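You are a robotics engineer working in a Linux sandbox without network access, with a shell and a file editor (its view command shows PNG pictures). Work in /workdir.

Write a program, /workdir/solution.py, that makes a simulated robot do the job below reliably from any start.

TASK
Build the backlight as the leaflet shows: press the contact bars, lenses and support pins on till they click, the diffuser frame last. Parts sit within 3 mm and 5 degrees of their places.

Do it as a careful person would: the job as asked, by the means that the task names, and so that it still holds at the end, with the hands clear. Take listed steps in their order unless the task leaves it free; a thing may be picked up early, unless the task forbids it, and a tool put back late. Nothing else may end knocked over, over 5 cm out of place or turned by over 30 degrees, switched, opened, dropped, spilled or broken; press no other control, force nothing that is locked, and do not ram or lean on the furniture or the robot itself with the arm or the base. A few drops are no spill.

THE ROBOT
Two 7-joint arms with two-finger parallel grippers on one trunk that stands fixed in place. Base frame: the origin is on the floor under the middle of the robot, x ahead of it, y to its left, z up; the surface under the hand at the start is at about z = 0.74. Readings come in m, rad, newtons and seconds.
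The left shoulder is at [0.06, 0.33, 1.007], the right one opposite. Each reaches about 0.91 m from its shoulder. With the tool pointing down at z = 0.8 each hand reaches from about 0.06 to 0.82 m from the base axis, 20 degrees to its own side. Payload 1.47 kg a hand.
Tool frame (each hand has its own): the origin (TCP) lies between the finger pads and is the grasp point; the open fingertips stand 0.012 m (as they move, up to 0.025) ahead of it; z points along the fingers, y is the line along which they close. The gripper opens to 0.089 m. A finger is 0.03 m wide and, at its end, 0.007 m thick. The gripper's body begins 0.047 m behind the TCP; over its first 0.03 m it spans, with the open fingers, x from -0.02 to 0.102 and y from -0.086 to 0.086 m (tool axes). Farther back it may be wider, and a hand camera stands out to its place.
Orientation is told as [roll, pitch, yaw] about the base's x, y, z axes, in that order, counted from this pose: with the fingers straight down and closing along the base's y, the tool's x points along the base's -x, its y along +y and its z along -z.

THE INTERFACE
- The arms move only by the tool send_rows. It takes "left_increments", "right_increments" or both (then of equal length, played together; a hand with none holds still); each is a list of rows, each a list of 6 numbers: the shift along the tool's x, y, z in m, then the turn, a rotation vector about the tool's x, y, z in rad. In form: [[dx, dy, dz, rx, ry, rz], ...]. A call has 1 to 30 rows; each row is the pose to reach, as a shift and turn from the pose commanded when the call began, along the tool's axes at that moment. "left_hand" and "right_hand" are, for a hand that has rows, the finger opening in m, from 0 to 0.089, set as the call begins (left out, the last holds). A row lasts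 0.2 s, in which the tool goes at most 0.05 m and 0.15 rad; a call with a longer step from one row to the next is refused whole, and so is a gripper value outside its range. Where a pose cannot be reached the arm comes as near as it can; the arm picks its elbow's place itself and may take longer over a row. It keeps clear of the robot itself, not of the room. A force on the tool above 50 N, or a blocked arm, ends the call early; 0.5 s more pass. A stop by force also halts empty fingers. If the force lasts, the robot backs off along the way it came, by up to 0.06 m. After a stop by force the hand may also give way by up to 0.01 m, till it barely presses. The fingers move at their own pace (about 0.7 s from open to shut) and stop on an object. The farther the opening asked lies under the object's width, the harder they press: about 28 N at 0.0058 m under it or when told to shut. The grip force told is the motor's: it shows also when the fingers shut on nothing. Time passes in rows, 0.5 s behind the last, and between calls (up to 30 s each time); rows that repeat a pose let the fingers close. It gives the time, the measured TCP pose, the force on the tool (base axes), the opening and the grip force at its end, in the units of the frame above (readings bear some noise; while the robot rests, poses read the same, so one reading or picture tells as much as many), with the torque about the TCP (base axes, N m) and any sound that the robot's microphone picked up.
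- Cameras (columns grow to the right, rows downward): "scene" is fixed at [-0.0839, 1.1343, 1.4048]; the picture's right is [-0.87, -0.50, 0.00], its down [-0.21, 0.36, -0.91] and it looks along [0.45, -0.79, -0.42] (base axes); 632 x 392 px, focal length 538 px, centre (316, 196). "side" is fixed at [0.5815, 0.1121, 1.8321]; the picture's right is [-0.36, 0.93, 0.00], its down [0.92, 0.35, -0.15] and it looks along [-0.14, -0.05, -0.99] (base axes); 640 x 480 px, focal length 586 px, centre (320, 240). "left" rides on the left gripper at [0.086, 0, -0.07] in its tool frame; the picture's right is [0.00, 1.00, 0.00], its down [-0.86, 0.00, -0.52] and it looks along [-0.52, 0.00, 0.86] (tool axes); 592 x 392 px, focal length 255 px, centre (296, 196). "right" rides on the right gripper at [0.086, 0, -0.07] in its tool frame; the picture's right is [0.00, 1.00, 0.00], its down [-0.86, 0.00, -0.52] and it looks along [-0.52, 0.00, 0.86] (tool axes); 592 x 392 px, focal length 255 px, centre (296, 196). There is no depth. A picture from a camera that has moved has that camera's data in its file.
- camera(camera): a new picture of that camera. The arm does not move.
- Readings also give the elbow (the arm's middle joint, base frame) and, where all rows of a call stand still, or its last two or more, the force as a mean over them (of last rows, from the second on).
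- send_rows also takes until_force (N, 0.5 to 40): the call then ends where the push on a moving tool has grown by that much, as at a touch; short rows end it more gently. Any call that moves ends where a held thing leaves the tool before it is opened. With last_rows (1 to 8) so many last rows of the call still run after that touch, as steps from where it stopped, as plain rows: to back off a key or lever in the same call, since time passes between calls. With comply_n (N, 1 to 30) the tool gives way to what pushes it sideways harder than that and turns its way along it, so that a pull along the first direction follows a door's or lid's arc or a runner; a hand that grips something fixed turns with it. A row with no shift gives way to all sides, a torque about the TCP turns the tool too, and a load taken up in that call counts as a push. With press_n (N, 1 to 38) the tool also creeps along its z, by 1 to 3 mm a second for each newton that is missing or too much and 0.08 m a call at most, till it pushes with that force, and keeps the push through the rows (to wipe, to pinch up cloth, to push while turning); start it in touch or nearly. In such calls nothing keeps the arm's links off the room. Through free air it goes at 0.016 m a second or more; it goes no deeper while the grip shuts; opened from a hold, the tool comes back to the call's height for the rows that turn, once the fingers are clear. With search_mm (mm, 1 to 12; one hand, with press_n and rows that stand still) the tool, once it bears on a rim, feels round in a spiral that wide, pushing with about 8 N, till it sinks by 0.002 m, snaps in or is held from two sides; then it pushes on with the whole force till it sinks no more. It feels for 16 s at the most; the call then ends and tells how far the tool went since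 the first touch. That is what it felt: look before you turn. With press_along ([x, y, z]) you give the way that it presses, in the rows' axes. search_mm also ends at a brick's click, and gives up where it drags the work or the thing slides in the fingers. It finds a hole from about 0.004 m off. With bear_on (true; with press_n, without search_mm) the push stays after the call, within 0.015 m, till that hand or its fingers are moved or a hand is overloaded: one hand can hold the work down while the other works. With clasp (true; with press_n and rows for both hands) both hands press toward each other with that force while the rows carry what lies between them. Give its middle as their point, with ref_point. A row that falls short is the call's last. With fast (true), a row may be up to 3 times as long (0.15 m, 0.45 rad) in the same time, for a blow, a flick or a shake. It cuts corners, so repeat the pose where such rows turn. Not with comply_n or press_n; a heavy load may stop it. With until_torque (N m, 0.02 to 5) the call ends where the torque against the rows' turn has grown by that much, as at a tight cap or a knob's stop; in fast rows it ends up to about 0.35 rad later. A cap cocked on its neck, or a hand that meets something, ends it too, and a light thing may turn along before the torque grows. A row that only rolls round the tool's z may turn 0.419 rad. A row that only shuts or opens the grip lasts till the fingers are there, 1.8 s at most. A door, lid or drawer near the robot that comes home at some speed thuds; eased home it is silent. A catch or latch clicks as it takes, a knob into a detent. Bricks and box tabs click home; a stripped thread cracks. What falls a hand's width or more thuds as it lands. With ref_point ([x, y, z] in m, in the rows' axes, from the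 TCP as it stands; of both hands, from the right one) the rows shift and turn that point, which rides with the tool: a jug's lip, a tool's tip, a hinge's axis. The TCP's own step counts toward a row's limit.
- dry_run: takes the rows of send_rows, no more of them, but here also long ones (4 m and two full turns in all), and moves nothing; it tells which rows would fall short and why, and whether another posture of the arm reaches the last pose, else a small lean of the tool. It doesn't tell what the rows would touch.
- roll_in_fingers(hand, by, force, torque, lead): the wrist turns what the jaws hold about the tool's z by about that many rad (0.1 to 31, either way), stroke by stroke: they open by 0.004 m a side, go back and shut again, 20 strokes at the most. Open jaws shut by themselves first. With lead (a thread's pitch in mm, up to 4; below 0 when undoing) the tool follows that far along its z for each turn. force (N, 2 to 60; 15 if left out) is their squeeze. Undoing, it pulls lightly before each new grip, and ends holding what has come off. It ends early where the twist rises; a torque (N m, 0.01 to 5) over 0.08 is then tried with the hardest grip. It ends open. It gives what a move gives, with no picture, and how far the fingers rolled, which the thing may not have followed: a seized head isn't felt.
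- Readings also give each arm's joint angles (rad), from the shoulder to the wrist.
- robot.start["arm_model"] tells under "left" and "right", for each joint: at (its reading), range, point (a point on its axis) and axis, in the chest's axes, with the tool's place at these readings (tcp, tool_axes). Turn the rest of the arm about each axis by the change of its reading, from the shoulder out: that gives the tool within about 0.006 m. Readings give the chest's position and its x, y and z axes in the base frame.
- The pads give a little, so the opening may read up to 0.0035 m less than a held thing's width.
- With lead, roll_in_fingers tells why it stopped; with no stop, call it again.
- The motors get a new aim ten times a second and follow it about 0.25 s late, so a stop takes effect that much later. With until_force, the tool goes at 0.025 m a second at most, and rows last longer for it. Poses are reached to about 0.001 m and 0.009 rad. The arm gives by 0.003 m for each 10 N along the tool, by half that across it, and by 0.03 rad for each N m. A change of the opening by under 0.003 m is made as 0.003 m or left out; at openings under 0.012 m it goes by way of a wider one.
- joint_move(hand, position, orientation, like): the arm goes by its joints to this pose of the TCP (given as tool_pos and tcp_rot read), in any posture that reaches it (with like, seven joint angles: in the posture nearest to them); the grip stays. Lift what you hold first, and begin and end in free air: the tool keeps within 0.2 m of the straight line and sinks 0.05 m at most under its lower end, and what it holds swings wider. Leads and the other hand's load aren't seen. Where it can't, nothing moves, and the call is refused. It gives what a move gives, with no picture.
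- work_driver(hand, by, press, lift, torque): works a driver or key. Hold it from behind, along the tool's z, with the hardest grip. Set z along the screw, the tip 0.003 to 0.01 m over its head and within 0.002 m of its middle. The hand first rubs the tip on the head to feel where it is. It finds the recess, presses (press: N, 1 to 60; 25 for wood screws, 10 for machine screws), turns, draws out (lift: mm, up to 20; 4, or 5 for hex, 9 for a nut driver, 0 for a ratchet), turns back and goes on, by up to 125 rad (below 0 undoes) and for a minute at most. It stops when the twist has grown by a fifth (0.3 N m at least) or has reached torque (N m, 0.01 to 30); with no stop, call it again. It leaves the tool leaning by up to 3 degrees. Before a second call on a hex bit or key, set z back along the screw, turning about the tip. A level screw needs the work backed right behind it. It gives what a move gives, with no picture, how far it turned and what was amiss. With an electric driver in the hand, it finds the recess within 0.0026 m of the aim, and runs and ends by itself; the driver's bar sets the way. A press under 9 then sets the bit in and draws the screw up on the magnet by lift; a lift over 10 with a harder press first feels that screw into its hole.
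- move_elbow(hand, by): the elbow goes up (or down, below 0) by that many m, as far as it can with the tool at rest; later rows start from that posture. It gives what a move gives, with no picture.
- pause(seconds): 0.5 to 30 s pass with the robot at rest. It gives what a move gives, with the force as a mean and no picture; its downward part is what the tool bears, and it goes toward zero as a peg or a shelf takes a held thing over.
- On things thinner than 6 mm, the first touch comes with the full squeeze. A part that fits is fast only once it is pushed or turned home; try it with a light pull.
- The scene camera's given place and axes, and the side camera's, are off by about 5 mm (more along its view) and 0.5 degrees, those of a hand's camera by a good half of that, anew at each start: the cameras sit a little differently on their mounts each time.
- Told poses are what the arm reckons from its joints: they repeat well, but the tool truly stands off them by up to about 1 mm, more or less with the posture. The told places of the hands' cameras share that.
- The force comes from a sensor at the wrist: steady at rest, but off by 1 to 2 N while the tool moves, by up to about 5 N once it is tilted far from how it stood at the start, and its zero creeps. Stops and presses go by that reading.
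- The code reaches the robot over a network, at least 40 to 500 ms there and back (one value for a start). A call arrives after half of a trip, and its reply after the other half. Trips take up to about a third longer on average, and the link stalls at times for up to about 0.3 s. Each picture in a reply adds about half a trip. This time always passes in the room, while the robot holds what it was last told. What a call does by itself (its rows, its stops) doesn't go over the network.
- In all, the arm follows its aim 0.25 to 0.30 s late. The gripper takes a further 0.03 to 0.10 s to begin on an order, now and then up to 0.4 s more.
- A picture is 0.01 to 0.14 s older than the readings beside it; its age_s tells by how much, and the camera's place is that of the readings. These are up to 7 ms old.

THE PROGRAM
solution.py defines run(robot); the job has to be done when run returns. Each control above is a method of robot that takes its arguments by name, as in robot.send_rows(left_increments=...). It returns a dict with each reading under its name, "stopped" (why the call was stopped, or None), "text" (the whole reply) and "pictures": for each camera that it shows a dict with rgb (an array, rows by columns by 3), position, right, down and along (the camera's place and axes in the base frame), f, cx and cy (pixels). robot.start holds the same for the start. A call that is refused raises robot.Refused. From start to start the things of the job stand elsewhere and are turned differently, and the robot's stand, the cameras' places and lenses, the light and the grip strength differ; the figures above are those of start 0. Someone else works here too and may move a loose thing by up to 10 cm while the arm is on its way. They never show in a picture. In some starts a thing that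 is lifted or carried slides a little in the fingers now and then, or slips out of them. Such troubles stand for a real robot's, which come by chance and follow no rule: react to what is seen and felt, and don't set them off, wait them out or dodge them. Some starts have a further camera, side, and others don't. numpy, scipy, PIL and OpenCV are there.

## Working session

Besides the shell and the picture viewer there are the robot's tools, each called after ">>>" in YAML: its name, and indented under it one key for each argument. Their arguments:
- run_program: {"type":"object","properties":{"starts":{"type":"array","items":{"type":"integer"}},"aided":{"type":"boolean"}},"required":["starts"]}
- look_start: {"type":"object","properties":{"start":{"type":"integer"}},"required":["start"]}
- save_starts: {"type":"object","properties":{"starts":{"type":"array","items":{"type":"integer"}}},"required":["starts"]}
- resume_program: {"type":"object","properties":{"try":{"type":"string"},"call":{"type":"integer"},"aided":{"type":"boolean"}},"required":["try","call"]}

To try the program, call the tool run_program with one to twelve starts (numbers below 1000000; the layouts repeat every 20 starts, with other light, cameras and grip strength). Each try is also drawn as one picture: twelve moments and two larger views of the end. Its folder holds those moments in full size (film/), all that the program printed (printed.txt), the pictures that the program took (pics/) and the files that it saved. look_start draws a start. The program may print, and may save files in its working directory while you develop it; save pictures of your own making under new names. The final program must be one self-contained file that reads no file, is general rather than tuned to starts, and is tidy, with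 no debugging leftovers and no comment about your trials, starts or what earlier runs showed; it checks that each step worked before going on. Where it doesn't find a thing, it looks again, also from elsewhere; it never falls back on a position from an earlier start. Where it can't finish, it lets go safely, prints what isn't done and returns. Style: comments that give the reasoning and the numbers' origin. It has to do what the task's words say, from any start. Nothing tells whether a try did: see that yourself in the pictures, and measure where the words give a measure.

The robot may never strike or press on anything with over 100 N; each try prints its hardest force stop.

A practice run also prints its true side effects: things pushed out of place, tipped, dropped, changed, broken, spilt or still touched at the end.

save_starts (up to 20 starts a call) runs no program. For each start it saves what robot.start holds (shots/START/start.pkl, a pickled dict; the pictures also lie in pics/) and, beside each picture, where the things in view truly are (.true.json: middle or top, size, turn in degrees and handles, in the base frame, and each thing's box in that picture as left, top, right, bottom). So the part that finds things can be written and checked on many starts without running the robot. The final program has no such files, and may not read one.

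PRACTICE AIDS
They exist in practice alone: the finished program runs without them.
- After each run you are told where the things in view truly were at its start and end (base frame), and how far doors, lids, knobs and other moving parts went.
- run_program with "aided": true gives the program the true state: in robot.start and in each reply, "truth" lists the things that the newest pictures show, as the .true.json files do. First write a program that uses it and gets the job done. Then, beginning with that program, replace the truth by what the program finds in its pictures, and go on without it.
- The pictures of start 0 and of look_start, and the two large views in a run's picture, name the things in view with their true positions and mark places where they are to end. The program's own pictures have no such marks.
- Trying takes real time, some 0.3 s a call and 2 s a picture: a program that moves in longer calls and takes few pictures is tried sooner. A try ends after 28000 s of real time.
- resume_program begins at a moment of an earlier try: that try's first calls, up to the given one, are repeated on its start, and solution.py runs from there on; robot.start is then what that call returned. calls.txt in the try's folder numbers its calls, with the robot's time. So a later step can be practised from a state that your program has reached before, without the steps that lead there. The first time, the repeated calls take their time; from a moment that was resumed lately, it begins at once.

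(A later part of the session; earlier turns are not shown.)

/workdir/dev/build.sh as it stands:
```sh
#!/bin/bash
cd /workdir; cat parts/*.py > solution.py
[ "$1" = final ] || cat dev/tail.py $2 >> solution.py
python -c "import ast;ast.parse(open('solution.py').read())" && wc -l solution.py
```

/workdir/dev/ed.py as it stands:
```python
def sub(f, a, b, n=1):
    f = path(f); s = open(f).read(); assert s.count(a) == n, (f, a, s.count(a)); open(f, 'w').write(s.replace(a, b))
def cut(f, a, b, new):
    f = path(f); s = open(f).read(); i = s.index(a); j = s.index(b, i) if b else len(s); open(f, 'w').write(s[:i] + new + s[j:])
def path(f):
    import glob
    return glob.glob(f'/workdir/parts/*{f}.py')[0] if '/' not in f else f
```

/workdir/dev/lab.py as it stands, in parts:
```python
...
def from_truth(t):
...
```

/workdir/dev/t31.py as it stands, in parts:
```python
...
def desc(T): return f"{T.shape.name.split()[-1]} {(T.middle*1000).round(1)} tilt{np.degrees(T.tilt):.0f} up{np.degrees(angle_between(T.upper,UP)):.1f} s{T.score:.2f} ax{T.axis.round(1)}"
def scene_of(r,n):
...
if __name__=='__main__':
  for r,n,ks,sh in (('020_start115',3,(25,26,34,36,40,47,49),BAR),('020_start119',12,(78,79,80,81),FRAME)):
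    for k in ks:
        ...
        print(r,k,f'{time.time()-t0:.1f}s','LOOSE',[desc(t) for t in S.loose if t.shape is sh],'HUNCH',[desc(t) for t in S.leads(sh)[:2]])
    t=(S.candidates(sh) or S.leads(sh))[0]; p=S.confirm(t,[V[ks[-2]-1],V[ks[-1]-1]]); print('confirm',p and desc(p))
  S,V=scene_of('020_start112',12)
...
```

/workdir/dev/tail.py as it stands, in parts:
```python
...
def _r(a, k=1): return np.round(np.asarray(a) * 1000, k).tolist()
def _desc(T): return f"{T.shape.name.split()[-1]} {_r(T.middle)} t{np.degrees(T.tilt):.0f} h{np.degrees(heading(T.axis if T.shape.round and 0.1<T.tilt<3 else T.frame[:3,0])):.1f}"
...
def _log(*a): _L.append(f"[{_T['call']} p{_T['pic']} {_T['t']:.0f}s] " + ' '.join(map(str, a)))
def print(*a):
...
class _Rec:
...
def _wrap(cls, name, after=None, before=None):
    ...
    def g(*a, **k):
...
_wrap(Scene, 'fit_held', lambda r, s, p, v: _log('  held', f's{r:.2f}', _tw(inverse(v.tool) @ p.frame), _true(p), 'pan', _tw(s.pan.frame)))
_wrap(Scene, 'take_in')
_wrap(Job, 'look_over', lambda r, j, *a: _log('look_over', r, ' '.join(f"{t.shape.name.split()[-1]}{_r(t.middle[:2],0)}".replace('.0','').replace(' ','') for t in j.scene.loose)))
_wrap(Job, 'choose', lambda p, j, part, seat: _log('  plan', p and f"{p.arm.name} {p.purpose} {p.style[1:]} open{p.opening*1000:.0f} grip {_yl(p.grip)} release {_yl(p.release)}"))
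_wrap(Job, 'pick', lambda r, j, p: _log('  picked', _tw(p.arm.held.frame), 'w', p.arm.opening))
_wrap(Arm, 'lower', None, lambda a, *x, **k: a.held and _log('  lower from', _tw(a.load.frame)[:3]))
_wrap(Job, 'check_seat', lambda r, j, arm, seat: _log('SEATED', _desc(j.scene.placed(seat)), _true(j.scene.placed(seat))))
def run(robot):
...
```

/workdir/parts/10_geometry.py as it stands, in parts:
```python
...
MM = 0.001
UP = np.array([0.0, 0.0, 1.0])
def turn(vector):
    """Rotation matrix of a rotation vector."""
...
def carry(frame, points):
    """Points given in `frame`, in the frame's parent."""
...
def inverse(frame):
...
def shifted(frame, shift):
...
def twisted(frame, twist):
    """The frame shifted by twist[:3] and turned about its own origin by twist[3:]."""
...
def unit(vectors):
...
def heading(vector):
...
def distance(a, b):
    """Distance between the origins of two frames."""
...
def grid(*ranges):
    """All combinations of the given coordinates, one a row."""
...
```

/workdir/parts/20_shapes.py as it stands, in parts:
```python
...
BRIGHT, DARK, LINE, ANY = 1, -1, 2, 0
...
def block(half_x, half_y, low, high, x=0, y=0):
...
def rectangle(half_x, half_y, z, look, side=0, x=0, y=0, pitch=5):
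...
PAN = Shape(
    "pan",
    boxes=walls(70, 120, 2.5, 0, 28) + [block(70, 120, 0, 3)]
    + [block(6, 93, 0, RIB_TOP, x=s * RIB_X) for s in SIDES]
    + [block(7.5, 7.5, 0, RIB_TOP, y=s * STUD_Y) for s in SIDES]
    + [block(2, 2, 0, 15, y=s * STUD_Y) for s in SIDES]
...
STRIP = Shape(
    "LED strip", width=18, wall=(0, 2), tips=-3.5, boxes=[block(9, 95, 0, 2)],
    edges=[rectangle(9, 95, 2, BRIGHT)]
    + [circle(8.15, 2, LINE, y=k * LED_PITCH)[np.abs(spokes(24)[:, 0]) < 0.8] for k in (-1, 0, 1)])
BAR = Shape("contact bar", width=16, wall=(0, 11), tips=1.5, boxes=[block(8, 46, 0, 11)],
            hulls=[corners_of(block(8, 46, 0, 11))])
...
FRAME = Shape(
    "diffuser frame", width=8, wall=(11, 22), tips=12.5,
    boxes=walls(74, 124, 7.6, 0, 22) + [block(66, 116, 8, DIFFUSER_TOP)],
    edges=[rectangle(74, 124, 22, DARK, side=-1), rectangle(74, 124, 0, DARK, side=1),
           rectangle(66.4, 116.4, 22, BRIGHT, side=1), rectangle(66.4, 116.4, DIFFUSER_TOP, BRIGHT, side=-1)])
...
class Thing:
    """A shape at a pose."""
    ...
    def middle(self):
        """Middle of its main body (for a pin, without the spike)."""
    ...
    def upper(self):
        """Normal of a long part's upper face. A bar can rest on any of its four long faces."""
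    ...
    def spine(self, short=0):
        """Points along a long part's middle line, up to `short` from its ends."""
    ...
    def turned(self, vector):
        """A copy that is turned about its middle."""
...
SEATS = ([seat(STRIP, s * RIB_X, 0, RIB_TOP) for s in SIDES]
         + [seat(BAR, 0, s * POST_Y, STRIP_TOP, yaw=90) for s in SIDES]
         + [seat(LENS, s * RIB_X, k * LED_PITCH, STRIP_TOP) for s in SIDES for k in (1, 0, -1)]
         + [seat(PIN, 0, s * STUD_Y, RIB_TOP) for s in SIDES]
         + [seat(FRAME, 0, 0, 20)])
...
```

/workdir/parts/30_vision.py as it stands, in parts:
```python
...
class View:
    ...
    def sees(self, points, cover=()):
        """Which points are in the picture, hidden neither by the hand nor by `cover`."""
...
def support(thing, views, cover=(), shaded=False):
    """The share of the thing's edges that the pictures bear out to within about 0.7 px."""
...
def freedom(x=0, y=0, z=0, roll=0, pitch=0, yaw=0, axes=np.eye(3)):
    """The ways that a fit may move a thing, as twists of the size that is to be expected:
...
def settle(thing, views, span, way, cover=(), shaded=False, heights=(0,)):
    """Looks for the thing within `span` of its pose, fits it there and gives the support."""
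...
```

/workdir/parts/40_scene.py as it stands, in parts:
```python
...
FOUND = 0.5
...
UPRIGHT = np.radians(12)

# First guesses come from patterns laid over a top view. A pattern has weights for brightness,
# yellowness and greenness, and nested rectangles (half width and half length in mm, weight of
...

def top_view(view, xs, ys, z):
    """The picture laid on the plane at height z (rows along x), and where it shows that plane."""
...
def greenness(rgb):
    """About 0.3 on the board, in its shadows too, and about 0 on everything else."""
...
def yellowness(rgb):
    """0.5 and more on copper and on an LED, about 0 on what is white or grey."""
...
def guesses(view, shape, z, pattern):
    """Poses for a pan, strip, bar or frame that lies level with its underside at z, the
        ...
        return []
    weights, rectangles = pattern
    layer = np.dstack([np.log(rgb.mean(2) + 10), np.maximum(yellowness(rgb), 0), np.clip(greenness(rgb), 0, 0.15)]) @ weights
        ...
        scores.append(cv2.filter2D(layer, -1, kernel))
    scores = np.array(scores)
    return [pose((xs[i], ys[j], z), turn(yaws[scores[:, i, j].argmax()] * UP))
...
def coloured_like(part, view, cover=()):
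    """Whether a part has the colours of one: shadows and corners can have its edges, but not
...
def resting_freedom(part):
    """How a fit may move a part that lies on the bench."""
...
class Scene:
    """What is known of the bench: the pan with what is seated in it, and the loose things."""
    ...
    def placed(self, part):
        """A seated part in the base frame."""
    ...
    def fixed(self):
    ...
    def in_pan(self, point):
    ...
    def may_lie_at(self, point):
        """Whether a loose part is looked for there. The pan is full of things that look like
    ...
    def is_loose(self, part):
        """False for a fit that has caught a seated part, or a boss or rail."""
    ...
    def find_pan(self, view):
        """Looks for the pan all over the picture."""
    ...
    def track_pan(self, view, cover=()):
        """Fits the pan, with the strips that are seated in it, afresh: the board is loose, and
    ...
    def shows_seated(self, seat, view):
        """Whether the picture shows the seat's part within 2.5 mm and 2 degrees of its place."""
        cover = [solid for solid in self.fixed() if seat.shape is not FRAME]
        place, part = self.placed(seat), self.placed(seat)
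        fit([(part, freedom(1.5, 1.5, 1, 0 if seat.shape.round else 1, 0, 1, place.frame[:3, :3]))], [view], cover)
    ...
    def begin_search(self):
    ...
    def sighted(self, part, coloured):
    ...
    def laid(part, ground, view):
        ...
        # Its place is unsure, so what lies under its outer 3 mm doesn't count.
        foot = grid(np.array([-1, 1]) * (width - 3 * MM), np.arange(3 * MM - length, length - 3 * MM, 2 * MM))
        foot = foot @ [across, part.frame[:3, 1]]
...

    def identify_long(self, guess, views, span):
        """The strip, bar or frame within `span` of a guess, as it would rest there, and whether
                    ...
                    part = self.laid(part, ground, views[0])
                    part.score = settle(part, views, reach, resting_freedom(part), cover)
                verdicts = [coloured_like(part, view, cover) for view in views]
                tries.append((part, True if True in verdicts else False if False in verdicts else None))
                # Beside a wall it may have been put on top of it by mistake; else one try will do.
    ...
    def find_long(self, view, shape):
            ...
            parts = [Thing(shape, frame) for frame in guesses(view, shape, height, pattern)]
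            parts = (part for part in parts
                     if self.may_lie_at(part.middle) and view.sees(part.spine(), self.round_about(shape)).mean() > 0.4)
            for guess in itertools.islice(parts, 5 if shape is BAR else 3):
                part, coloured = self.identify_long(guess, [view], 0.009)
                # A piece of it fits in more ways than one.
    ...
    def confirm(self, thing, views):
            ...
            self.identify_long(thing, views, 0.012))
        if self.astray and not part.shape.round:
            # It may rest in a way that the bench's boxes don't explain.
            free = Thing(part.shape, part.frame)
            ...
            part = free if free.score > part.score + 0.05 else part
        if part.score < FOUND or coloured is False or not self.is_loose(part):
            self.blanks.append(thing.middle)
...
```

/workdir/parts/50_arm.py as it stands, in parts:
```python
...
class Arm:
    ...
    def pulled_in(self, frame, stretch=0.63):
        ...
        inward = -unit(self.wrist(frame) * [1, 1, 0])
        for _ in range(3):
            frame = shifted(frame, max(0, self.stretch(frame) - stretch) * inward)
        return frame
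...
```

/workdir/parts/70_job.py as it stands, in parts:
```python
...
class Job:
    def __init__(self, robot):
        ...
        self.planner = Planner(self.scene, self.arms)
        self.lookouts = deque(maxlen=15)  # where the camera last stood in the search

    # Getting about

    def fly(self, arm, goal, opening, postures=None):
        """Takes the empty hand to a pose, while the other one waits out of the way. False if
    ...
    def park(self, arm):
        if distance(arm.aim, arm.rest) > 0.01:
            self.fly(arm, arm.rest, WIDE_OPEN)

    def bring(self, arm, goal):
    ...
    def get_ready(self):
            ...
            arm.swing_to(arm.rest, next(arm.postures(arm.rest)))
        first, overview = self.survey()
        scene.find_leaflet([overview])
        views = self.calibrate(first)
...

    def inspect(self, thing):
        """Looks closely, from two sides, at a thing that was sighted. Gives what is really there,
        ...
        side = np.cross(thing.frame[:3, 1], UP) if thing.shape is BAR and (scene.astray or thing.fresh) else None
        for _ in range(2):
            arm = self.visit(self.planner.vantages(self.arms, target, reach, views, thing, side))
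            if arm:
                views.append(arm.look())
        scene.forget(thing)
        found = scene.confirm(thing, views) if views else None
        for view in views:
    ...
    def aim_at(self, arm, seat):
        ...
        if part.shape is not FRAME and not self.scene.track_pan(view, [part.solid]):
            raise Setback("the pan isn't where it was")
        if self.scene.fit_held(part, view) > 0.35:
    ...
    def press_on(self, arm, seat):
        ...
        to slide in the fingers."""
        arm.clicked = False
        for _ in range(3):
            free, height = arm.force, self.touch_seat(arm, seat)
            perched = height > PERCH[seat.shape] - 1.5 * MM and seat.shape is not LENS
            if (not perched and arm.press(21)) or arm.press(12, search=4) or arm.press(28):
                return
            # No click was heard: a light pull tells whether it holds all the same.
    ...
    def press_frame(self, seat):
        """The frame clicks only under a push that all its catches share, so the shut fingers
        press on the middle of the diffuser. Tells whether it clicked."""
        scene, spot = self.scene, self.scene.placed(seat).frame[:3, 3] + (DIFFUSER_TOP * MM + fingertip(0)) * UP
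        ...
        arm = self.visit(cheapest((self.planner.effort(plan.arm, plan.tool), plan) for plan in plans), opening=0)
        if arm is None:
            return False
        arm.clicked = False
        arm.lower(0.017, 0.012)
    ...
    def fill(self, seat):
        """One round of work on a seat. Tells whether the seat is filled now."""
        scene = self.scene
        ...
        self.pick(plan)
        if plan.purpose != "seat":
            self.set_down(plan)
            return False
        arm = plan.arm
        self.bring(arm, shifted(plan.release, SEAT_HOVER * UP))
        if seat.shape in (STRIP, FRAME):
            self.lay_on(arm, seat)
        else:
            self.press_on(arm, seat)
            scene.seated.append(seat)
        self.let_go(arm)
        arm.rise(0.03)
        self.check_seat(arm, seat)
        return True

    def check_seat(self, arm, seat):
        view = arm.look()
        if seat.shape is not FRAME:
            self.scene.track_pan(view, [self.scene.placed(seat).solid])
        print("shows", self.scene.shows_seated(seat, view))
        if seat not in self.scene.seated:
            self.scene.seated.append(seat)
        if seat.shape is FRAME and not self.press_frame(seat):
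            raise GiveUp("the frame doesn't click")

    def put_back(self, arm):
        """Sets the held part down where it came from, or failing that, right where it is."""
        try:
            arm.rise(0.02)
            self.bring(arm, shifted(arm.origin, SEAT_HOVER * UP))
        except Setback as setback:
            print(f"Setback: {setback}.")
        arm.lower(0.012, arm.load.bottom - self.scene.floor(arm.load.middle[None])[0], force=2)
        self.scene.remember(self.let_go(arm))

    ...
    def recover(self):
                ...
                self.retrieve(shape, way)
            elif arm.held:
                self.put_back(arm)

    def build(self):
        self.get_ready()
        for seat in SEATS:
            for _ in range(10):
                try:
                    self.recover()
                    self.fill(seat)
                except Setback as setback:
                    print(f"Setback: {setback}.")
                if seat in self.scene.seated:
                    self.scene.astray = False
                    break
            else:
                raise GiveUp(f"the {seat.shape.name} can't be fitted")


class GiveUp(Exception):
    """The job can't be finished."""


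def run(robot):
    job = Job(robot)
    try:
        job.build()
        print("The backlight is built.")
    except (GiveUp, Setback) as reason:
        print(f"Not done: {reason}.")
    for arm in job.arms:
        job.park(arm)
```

View /workdir/pics/m.png

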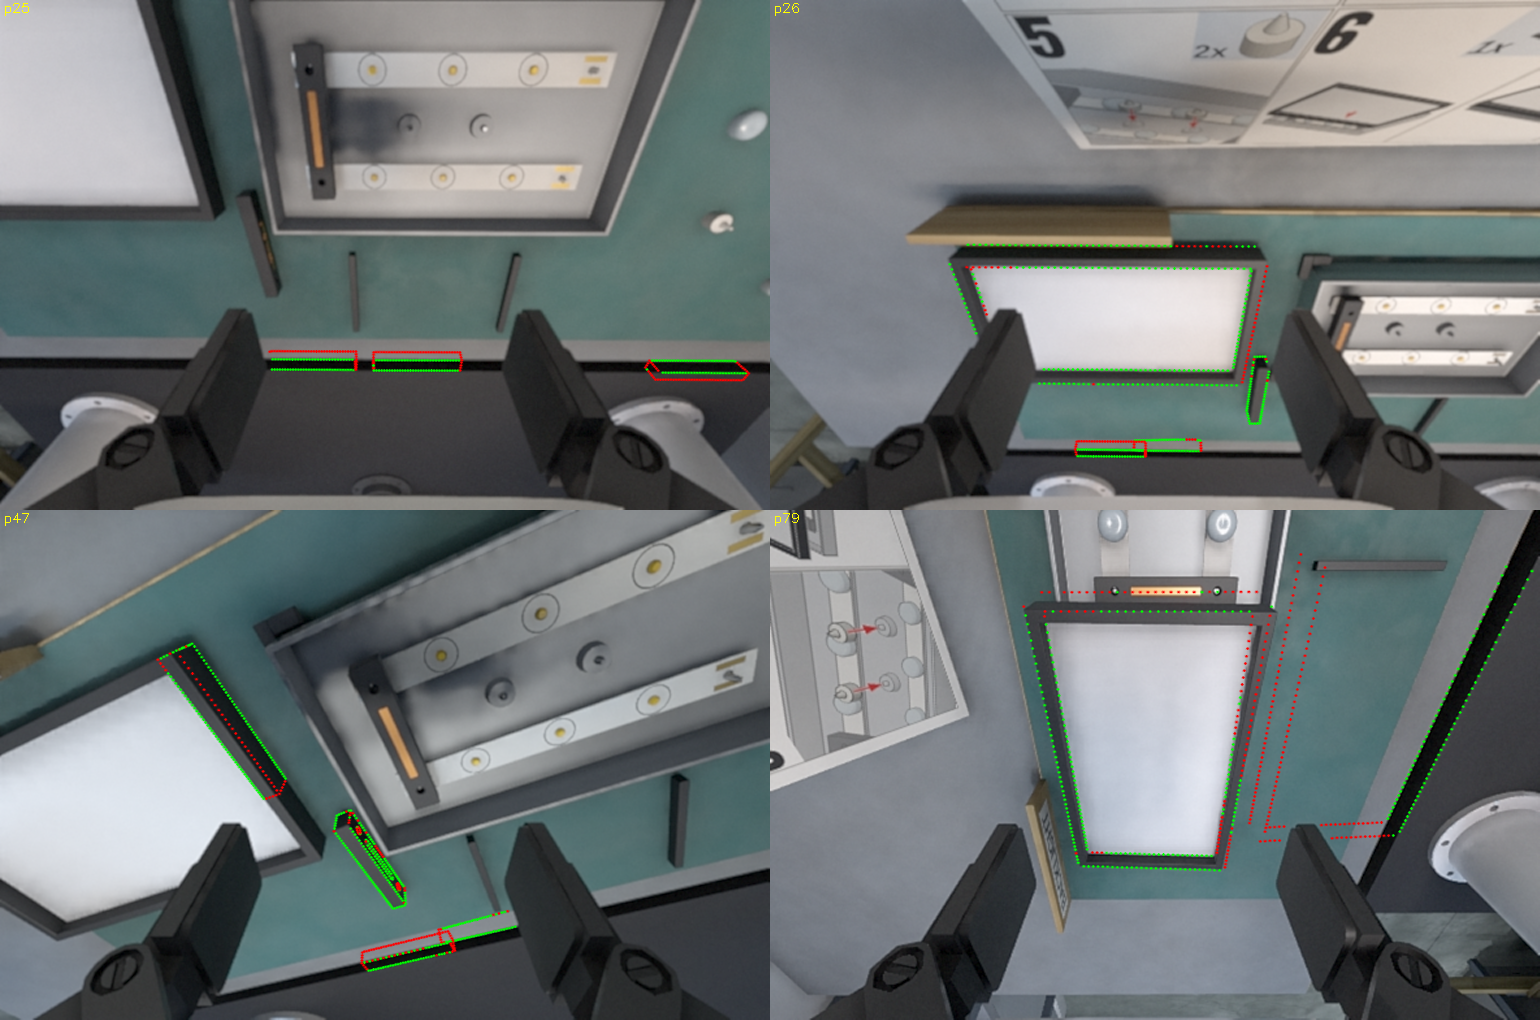

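```bash
cd /workdir; cat > /tmp/e3.py <<'E'
exec(open('/workdir/dev/ed.py').read())
cut('scene', '# First guesses come from', 'def top_view', '''# First guesses come from patterns laid over a top view: a rectangle that stands out from the
# band round it. A pattern has weights for brightness, yellowness and greenness, the rectangle's
# half width and half length, and from how far to how far out the band runs (mm). A second
# pattern is for a part that has fallen: it looks for the LEDs of a strip in the white pan, and
# for the plain grey body of a bar on its side.
PATTERNS = {PAN: [((0, 0, -1), (66, 116), (10, 24))],
            STRIP: [((1, 0, 0), (8, 94), (2, 8)), ((0, 1, 0), (2.5, 51), (2, 7))],
            BAR: [((1, 2, 0), (2.5, 22), (1, 5)), ((-1, 0, -5), (6, 45), (4, 10))],
            FRAME: [((1, 0, 0), (58, 108), (8, 16))]}


''')
cut('scene', '    weights, rectangles = pattern', '    scores = np.array(scores)', '''    weights, half, (gap, band) = pattern
    hues = [np.log(rgb.mean(2) + 10), np.maximum(yellowness(rgb), 0), np.clip(greenness(rgb), 0, 0.15)]
    layer = np.dstack(hues) @ weights
    layer = np.where(valid, layer, np.median(layer[valid])).astype(np.float32)
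    reach = int((np.hypot(*half) + band) * MM / pitch) + 1
    steps = np.arange(-reach, reach + 1) * pitch / MM
    yaws = np.radians(np.arange(-90, 90, 3 if shape is STRIP else 6))
    scores = []
    for yaw in yaws:
        out = np.abs(grid(steps, steps) @ turn(yaw * UP)[:2, :2]).reshape(len(steps), -1, 2) - half
        inside = (out <= 0).all(2)
        sides, ends = ((out[..., k] > gap) & (out[..., k] <= band) & (out[..., 1 - k] <= 0) for k in (0, 1))
        # It has to stand out both ways, which a long edge or wall doesn't.
        scores.append(np.minimum(*(cv2.filter2D(layer, -1, inside / inside.sum() - part / part.sum())
                                   for part in (sides, ends))))
''')
cut('scene', '        foot = grid(np.array([-1, 1])', '        for _ in range(2):\n            points = np.column_stack([foot', '''        foot = rectangle(width / MM - 3, length / MM - 3, 0, ANY, pitch=2)[:, :2] @ [across, part.frame[:3, 1]]
''')
sub('scene', '''                    part.score = settle(part, views, reach, resting_freedom(part), cover)
                verdicts''', '''                    settle(part, views, reach, resting_freedom(part), cover)
                part.score = self.likeness(part, views)
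                verdicts''')
sub('scene', '''    def identify_long(self''', '''    def likeness(self, part, views):
        """A long part's support. Any two parallel lines fit the sides of a bar without its
        copper, so its ends then count as much."""
        cover = [self.pan.solid]
        score = support(part, views, cover)
        if part.shape is BAR and part.tilt > UPRIGHT:
            score = (score + support(part, views, cover + [(part.frame, block(10.5, 42, -2.5, 13.5)[None])])) / 2
        return score

    def jiggled(self, part, views):
        """The best fit from starts scattered round a long part's pose: where it rests in a way
        that the bench's boxes don't explain, its parallel edges are easily mixed up."""
        width, length, _ = part.shape.corners.max(0) / MM
        way = freedom(2, 2, 3, *np.degrees([6 / length, 4 / width, 2 / length]), part.frame[:3, :3])
        best = part
        for amounts in np.random.default_rng(0).normal(size=(40, 6)):
            other = Thing(part.shape, twisted(best.frame, amounts @ way))
            settle(other, views, 4 * MM, way, [self.pan.solid])
            other.score = self.likeness(other, views)
            best = max(best, other, key=lambda thing: thing.score)
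        # A level pose on the floor is the surer one, if it fits nearly as well.
        return best if best.score > part.score + 0.06 * (part.upper[2] > 0.9999) else part

    def identify_long(self''')
cut('scene', '''        if self.astray and not part.shape.round:
            # It may rest''', '        if part.score < FOUND or coloured is False', '''        if not part.shape.round and (self.astray or part.upper[2] < 0.9999) and part.score > FOUND - 0.25:
            part = self.jiggled(part, views)
''')
E
python /tmp/e3.py; sed -i 's/p=S.confirm(t,\[V\[ks\[-2\]-1\],V\[ks\[-1\]-1\]\])/t0=time.time(); p=S.confirm(t,[V[ks[-2]-1],V[ks[-1]-1]]); print(time.time()-t0)/; s/(25,26,34,36,40,47,49)/(25,26,34,36,40,47)/; s/(78,79,80,81)/(78,79,80)/' dev/t31.py; python dev/t31.py
```

```text
020_start115 25 2.4s LOOSE [] HUNCH ['bar [405.6 125.5 757.1] tilt90 up0.0 s0.49 ax[ 0.  1. -0.]', 'bar [183.4 270.4 745.2] tilt180 up0.0 s0.32 ax[ 0. -0. -1.]']
020_start115 26 2.6s LOOSE [] HUNCH ['bar [329.2  94.5 757.5] tilt90 up0.0 s0.52 ax[ 0.1 -1.   0. ]', 'bar [190.4 133.6 745.3] tilt180 up0.0 s0.36 ax[ 0.  0. -1.]']
020_start115 34 2.3s LOOSE [] HUNCH ['bar [180.7 129.6 745.3] tilt180 up0.0 s0.36 ax[ 0. -0. -1.]', 'bar [180.9 254.6 745.2] tilt180 up0.0 s0.35 ax[ 0. -0. -1.]']
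020_start115 36 2.2s LOOSE [] HUNCH ['bar [180.2 -35.4 745.2] tilt180 up0.0 s0.38 ax[ 0.  0. -1.]', 'bar [180.3  61.7 745.3] tilt180 up0.0 s0.32 ax[ 0. -0. -1.]']
020_start115 40 2.5s LOOSE [] HUNCH ['bar [406.6 126.7 757.1] tilt90 up0.0 s0.51 ax[-0.  1. -0.]', 'bar [330.8  96.6 757.1] tilt90 up0.0 s0.50 ax[ 0.1 -1.   0. ]']
020_start115 47 2.2s LOOSE ['bar [328.8  96.  757.2] tilt90 up0.0 s0.68 ax[ 0.1 -1.   0. ]'] HUNCH ['bar [465.7 126.1 757.7] tilt90 up0.0 s0.65 ax[ 0.  1. -0.]', 'bar [216.3  43.  755.4] tilt148 up31.8 s0.31 ax[ 0.5  0.  -0.9]']
0.9432954788208008
confirm bar [329.7  96.1 758.2] tilt92 up2.1 s0.68 ax[ 0.1 -1.  -0. ]
020_start119 78 0.4s LOOSE [] HUNCH ['frame [444.1 219.6 767.7] tilt5 up5.3 s0.42 ax[0.1 0.  1. ]']
020_start119 79 0.4s LOOSE ['frame [432.2 218.4 776.8] tilt6 up6.4 s0.90 ax[0.  0.1 1. ]'] HUNCH []
020_start119 80 0.4s LOOSE ['frame [432.4 218.4 776.6] tilt6 up6.3 s0.89 ax[0.  0.1 1. ]'] HUNCH []
1.5271055698394775
confirm frame [432.3 218.4 776.7] tilt6 up6.3 s0.89 ax[0.  0.1 1. ]
105 0.7357686644167858 frame [521.1 -43.2 792.2] tilt3 up2.9 s0.00 ax[ 0. -0.  1.] [0.521, -0.042, 0.792]
109 0.9501085939875251 frame [521.6 -43.1 799.4] tilt0 up0.2 s0.00 ax[0. 0. 1.] [0.522, -0.043, 0.8]
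```

```bash
cd /workdir; cat > dev/t33.py <<'E'
exec(open('/workdir/dev/t31.py').read().split("if __name__")[0])
S,V=scene_of('020_start115',3); S.astray=True; T=np.array([.330,.095,.758])
for k in (25,26,34,36,40,47,50):
    v=V[k-1]; gs=[Thing(BAR,g) for g in guesses(v,BAR,S.pan.frame[2,3],PATTERNS[BAR][1])]
    ok=[g for g in gs if S.may_lie_at(g.middle) and v.sees(g.spine(),S.round_about(BAR)).mean()>.4]
    f=lambda L:[(i,(g.middle[:2]*1000).round(),round(np.degrees(heading(g.frame[:3,1])))) for i,g in enumerate(L) if np.linalg.norm((g.middle-T)[:2])<.03]
    print(k,len(gs),f(gs),f(ok),[(g.middle[:2]*1000).round().tolist() for g in ok[:5]])
    for i,_,_ in f(ok)[:1]:
        p,c=S.identify_long(ok[i],[v],.009); print('    ',desc(p),c,S.share_in_view(p,v,[S.pan.solid]),S.is_loose(p))
E
python dev/t33.py
```

```text
25 60 [(6, array([332.,  93.]), 0)] [(6, array([332.,  93.]), 0)] [[196.0, 65.0], [196.0, -71.0], [196.0, -267.0], [196.0, -321.0], [196.0, 263.0]]
     bar [330.   95.9 757.2] tilt90 up0.0 s0.61 ax[ 0.1 -1.   0. ] True 1.0 True
26 60 [(12, array([342.,  99.]), 0), (14, array([320.,  97.]), 12)] [(12, array([342.,  99.]), 0), (14, array([320.,  97.]), 12)] [[508.0, 163.0], [210.0, 127.0], [210.0, 283.0], [504.0, 329.0], [504.0, 247.0]]
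     bar [329.2  94.5 757.5] tilt90 up0.0 s0.52 ax[ 0.1 -1.   0. ] None 1.0 True
34 60 [(18, array([331.,  96.]), 6)] [(13, array([331.,  96.]), 6)] [[193.0, 40.0], [191.0, 134.0], [191.0, 238.0], [193.0, 384.0], [191.0, 70.0]]
     bar [328.1  93.7 757.4] tilt90 up0.0 s0.40 ax[-0.1  1.  -0. ] None 1.0 True
36 60 [(5, array([332., 101.]), 6)] [(5, array([332., 101.]), 6)] [[192.0, 213.0], [192.0, 73.0], [192.0, 345.0], [286.0, 29.0], [192.0, -25.0]]
     bar [330.2  94.5 757.2] tilt90 up0.0 s0.62 ax[ 0.1 -1.   0. ] None 1.0 True
40 60 [(1, array([335.,  95.]), 6)] [(0, array([335.,  95.]), 6)] [[335.0, 95.0], [403.0, 125.0], [445.0, 123.0], [351.0, -125.0], [317.0, -113.0]]
     bar [330.8  96.6 757.1] tilt90 up0.0 s0.62 ax[ 0.1 -1.   0. ] True 0.8 True
47 52 [(3, array([334.,  93.]), 6)] [(3, array([334.,  93.]), 6)] [[206.0, -117.0], [204.0, 63.0], [206.0, 123.0], [334.0, 93.0], [466.0, 121.0]]
     bar [328.8  96.  757.2] tilt90 up0.0 s0.68 ax[ 0.1 -1.   0. ] True 1.0 True
50 58 [(7, array([336.,  93.]), 6)] [(7, array([336.,  93.]), 6)] [[204.0, -47.0], [204.0, 131.0], [202.0, 9.0], [202.0, 105.0], [202.0, 75.0]]
     bar [328.7  95.8 757.3] tilt90 up0.0 s0.69 ax[-0.1  1.  -0. ] None 1.0 True
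```

```bash
cd /workdir; cat > /tmp/e4.py <<'E'
exec(open('/workdir/dev/ed.py').read())
cut('scene', '            parts = (part for part in parts\n', '                part, coloured = self.identify_long(guess, [view]', '''            # The table's front edge, just before the board, would bring many false guesses.
            parts = (part for part in parts if self.may_lie_at(part.middle) and self.may_lie_at(part.middle - [0.025, 0, 0])
                     and view.sees(part.spine(), self.round_about(shape)).mean() > 0.4)
            for guess in itertools.islice(parts, 6 if shape is BAR else 3):
''')
E
python /tmp/e4.py; python dev/t31.py | cut -c1-200
cat > dev/t34.py <<'E'
exec(open('/workdir/dev/t31.py').read().split("if __name__")[0])
# recall of long parts and the pan in ordinary pictures
names={'led strip':STRIP,'contact bar':BAR,'diffuser frame':FRAME}; out={s:[] for s in names.values()}; false=0; pans=[]
for r in sorted(glob.glob('/workdir/runs/020_*')+glob.glob('/workdir/runs/019_*')):
    S,V=scene_of(r,0); pan=S.pan
    S2=Scene(); v=V[0]; ok=S2.find_pan(v); pans.append((ok,ok and round(distance(S2.pan.frame,pan.frame)*1000)))
    for k in (1,3,5,7,9,17,18):
        v=V[k]
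        if v.w<.08: continue
        S,_=scene_of(r,0 if k<12 else 2)
        for sh in (FRAME,STRIP,BAR)[::1 if k<12 else 2]: S.find_long(v,sh)
        Ts=[from_truth(t) for t in v.truth if t['name'] in names]
        for T in Ts:
            if not S.in_pan(T.middle) and np.linalg.norm(v.eye-T.middle)<.42 and S.share_in_view(T,v,[pan.solid])>.85:
                m=[t for t in S.loose if t.shape is T.shape and np.linalg.norm(t.middle-T.middle)<.012]
                out[T.shape].append([bool(m),m[0].score if m else 0])
                if not m: print(r[-12:],k+1,T.shape.name,[desc(t) for t in S.hunches if np.linalg.norm(t.middle-T.middle)<.02],coloured_like(T,v),round(np.linalg.norm(v.eye-T.middle),2))
        for t in S.loose:
            if not any(t.shape is T.shape and np.linalg.norm(t.middle-T.middle)<.012 for T in Ts): print('FALSE',r[-12:],k+1,desc(t))
print(pans)
for s,o in out.items(): o=np.array(o); print(s.name,len(o),o.mean(0))
E
python dev/t34.py
```

```text
020_start115 25 2.3s LOOSE ['bar [330.   95.9 757.2] tilt90 up0.0 s0.61 ax[ 0.1 -1.   0. ]'] HUNCH ['bar [405.6 125.5 757.1] tilt90 up0.0 s0.52 ax[ 0.  1. -0.]']
020_start115 26 2.3s LOOSE [] HUNCH ['bar [329.2  94.5 757.5] tilt90 up0.0 s0.60 ax[ 0.1 -1.   0. ]', 'bar [535.9 148.6 757.6] tilt90 up0.0 s0.34 ax[ 1.   0.1 -0. ]']
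020_start115 34 2.5s LOOSE [] HUNCH ['bar [328.1  93.7 757.4] tilt90 up0.0 s0.40 ax[-0.1  1.  -0. ]']
020_start115 36 2.1s LOOSE [] HUNCH ['bar [330.2  94.5 757.2] tilt90 up0.0 s0.62 ax[ 0.1 -1.   0. ]']
020_start115 40 2.4s LOOSE [] HUNCH ['bar [406.6 126.7 757.1] tilt90 up0.0 s0.51 ax[-0.  1. -0.]', 'bar [330.8  96.6 757.1] tilt90 up0.0 s0.50 ax[ 0.1 -1.   0. ]']
020_start115 47 2.2s LOOSE ['bar [328.8  96.  757.2] tilt90 up0.0 s0.68 ax[ 0.1 -1.   0. ]'] HUNCH ['bar [465.7 126.1 757.7] tilt90 up0.0 s0.65 ax[ 0.  1. -0.]', 'bar [215.8  56.8 755. ] tilt35 up34.8
0.8943173885345459
confirm bar [329.7  96.1 758.2] tilt92 up2.1 s0.68 ax[ 0.1 -1.  -0. ]
020_start119 78 0.3s LOOSE [] HUNCH ['frame [444.1 219.6 767.7] tilt5 up5.3 s0.42 ax[0.1 0.  1. ]']
020_start119 79 0.4s LOOSE ['frame [432.2 218.4 776.8] tilt6 up6.4 s0.90 ax[0.  0.1 1. ]'] HUNCH []
020_start119 80 0.4s LOOSE ['frame [432.4 218.4 776.6] tilt6 up6.3 s0.89 ax[0.  0.1 1. ]'] HUNCH []
1.4456050395965576
confirm frame [432.3 218.4 776.7] tilt6 up6.3 s0.89 ax[0.  0.1 1. ]
105 0.7357686644167858 frame [521.1 -43.2 792.2] tilt3 up2.9 s0.00 ax[ 0. -0.  1.] [0.521, -0.042, 0.792]
109 0.9501085939875251 frame [521.6 -43.1 799.4] tilt0 up0.2 s0.00 ax[0. 0. 1.] [0.522, -0.043, 0.8]
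[(True, 2), (True, 2), (True, 1), (True, 1), (True, 1), (True, 2), (True, 1), (True, 1), (True, 2), (True, 1), (True, 1), (True, 2), (True, 3), (True, 2)]
LED strip 121 [1.   0.82]
contact bar 36 [1.   0.79]
diffuser frame 0 nan/workdir/dev/t34.py:21: RuntimeWarning: Mean of empty slice.
  for s,o in out.items(): o=np.array(o); print(s.name,len(o),o.mean(0))
numpy/_core/_methods.py:144: RuntimeWarning: invalid value encountered in scalar divide
  ret = ret.dtype.type(ret / rcount)
```

```bash
cd /workdir; cat > /tmp/e5.py <<'E'
exec(open('/workdir/dev/ed.py').read())
sub('job', '''        self.lookouts = deque(maxlen=15)  # where the camera last stood in the search
''', '''        self.lookouts = deque(maxlen=15)  # where the camera last stood in the search
        self.clicked = []  # the seats whose part was heard to click
        self.done = []  # the seats whose part is known to be home
        self.pan_lost = False  # whether the pan has to be looked for again
''')
sub('job', '''        if distance(arm.aim, arm.rest) > 0.01:
            self.fly(arm, arm.rest, WIDE_OPEN)
''', '''        if distance(arm.aim, arm.rest) > 0.01 and not self.fly(arm, arm.rest, WIDE_OPEN):
            arm.rise(0.1)
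            self.fly(arm, arm.rest, WIDE_OPEN)
''')
cut('job', '    def inspect(self, thing):', '        scene.forget(thing)\n        found', '''    def views_of(self, thing, side=None):
        """Close pictures of a thing from two sides, each taken when it is asked for."""
        reach, views = 0.15 if thing.shape.round else 0.28 if thing.shape is FRAME else 0.19, []
        target = thing.middle + (0 if thing.shape.round else 8 * MM) * UP
        for _ in range(2):
            arm = self.visit(self.planner.vantages(self.arms, target, reach, views, thing, side))
            if arm:
                views.append(arm.look())
                yield views[-1]

    def inspect(self, thing):
        """Looks closely at a thing that was sighted. Gives what is really there, or None."""
        scene = self.scene
        # The copper tells which way a bar on its side is turned.
        tumbled = thing.shape is BAR and (scene.astray or thing.fresh)
        views = list(self.views_of(thing, np.cross(thing.frame[:3, 1], UP) if tumbled else None))
''')
sub('job', '''            raise Setback("the pan isn't where it was")''', '''            self.pan_lost = True
            raise Setback("the pan isn't where it was")''')
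sub('job', '''        arm.clicked = False
        for _ in range(3):
            free, height''', '''        for _ in range(3):
            free, height''')
sub('job', '''        arm.clicked = False
        arm.lower(0.017, 0.012)
        clicked = arm.press(25) or arm.press(34)
        arm.rise(HOVER)
        return clicked
''', '''        arm.clicked = False
        arm.lower(0.017, 0.012)
        if arm.press(25) or arm.press(34):
            self.clicked.append(seat)
        arm.rise(HOVER)
''')
sub('job', '''press on the middle of the diffuser. Tells whether it clicked."""''', '''press on the middle of the diffuser."""''')
sub('job', '''        if arm is None:
            return False
        arm.clicked''', '''        if arm is None:
            raise Setback("no hand reaches the diffuser's middle")
        arm.clicked''')
sub('job', '''        """One round of work on a seat. Tells whether the seat is filled now."""''', '''        """One round of work on a seat: a part is put on it, or made ready for that."""''')
cut('job', '        if plan.purpose != "seat":\n', '    def put_back', '''        if plan.purpose != "seat":
            self.set_down(plan)
            return
        arm = plan.arm
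        self.bring(arm, shifted(plan.release, SEAT_HOVER * UP))
        arm.clicked = False
        if seat.shape in (STRIP, FRAME):
            self.lay_on(arm, seat)
        else:
            self.press_on(arm, seat)
        scene.seated.append(seat)
        self.clicked += [seat] * arm.clicked
        self.let_go(arm)
        arm.rise(0.03)

    def check_seat(self, seat):
        """A part is home if it has clicked, or if it shows at its place; the frame has to do
        both. One that isn't home counts as loose again."""
        scene = self.scene
        if seat.shape is FRAME and seat not in self.clicked:
            self.press_frame(seat)
        if seat.shape is FRAME:
            home = seat in self.clicked
        else:
            home = seat in self.clicked or any(scene.shows_seated(seat, view) for view in self.views_of(scene.placed(seat)))
        if not home:
            scene.seated.remove(seat)
            scene.astray = True
            scene.remember(scene.placed(seat))
            raise Setback(f"the {seat.shape.name} isn't home")
        self.done.append(seat)
        scene.astray = False

''')
sub('job', '''        """A part is home if it has clicked, or if it shows at its place; the frame has to do
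        both. One that isn't home counts as loose again."""''', '''        """A part is home if it has clicked or, the frame apart, if it shows at its place. One that
        isn't home counts as loose again."""''')
sub('scene', '''        cover = [solid for solid in self.fixed() if seat.shape is not FRAME]
        place, part''', '''        self.track_pan(view)
        cover = self.fixed()
        place, part''')
cut('job', '            elif arm.held:\n                self.put_back(arm)', None, '''            elif arm.held:
                self.put_back(arm)
        if self.pan_lost:
            for arm in self.arms:
                self.park(arm)
            arm, _ = self.survey()
            self.pan_lost, self.scene.loose = False, []
            self.scene.begin_search()

    def work_on(self, seat):
        self.recover()
        if seat not in self.scene.seated:
            self.fill(seat)
        if seat in self.scene.seated:
            self.check_seat(seat)

    def build(self):
        """Works through the leaflet. A part that has to be turned over takes three rounds, and
        setbacks take more."""
        self.get_ready()
        for seat in SEATS:
            for _ in range(12):
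                try:
                    self.work_on(seat)
                except Setback as setback:
                    print(f"Setback: {setback}.")
                if seat in self.done:
                    break
            else:
                raise GiveUp(f"the {seat.shape.name} can't be fitted")

    def finish(self):
        """Sets down what is still held, takes the hands away and tells how things stand."""
        for arm in self.arms if self.scene.pan else ():
            try:
                if arm.held:
                    self.put_back(arm)
                self.park(arm)
            except Setback as setback:
                print(f"Setback: {setback}.")
        missing = Counter(seat.shape.name for seat in SEATS if seat not in self.done)
        print("Not fitted: " + ", ".join(f"{count} x {name}" for name, count in missing.items()) + "."
              if missing else "The backlight is built.")


class GiveUp(Exception):
    """The job can't be finished."""


def run(robot):
    job = Job(robot)
    try:
        job.build()
    except (GiveUp, Setback) as reason:
        print(f"Stopping: {reason}.")
    finally:
        job.finish()
''')
sub('job', "            arm, _ = self.survey()\n", "            self.survey()\n")
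sub('/workdir/dev/tail.py', "lambda r, j, arm, seat: _log('SEATED'", "lambda r, j, seat: _log('SEATED'")
sub('/workdir/dev/tail.py', "_wrap(Scene, 'take_in')", "_wrap(Scene, 'take_in')\n_wrap(Scene, 'shows_seated', lambda r, *a: _log('  shows', r))")
sub('/workdir/dev/tail.py', "' '.join(f\"{t.shape.name.split()[-1]}{_r(t.middle[:2],0)}\".replace('.0','').replace(' ','') for t in j.scene.loose)", "' '.join(f\"{t.shape.name.split()[-1]}{_r(t.middle[:2],0)}\".replace('.0','').replace(' ','') for t in j.scene.loose if t not in _SAID and not _SAID.append(t))")
sub('/workdir/dev/tail.py', "_L = []", "_L = []; _SAID = []")
sub('/workdir/dev/tail.py', "{p.style[1:]} open", "{np.round(p.style[1:], 1).tolist()} open")
E
python /tmp/e5.py
cat > dev/drop.py <<'E'

# dev: fault injection. The fingers are opened at a random row of a carry, so that recovery can be practised.
_DROPS = {}
_rng = np.random.default_rng(int(_time.time() * 1000) % 100000)
_bring = Job.bring
def _drop_bring(job, arm, goal):
    key = arm.held.shape
    to_seat = job.scene.in_pan(carry(goal, arm.held.middle))
    if _DROPS.get(key, 0) > 0 and to_seat:
        _DROPS[key] -= 1
        rows = arm.route(arm.aim, goal, job.planner.obstacles(), arm.width, arm.held)
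        d = [np.linalg.norm((r[:3, 3] - goal[:3, 3])[:2]) for r in rows]
        far = min(d[0], 0.16 if key is not FRAME else 0.3)
        want = _rng.uniform(0, far)
        k = int(np.argmin(np.abs(np.array(d) - want)))
        at = shifted(rows[k], np.r_[(want - d[k]) * unit((rows[0] - goal)[:2, 3]), 0])
        arm.follow(rows[:k] + [at])
        print('DROP', _desc(arm.load), 'rel', _r(carry(inverse(job.scene.pan.frame), arm.load.middle), 0))
        arm.send([arm.aim] * 4, arm.width + 0.012); arm.send([arm.aim] * 4, 0)
        raise Setback('dropped on purpose')
    return _bring(job, arm, goal)
Job.bring = _drop_bring
_fill = Job.work_on
def _work(job, seat):
    for _ in range(30):
        n = sum(_DROPS.values())
        try: return _fill(job, seat)
        except Setback as s:
            if sum(_DROPS.values()) == n: raise
Job.work_on = _work
E
cat > dev/d1.py <<'E'
_DROPS.update({STRIP: 5, BAR: 5})
SEATS_ALL = list(SEATS)
def _run(robot):
    job = Job(robot); job.get_ready()
    try:
        for seat in SEATS[:4]:
            _DROPS[seat.shape] = 3
            for _ in range(6):
                try: job.work_on(seat)
                except Setback as s: print('Setback', s)
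                if seat in job.done: break
            else: raise GiveUp('rounds')
    except GiveUp as s: print('GiveUp', s)
    job.finish()
E
dev/build.sh dev "dev/drop.py dev/d1.py"
```

```text
2378 solution.py
```

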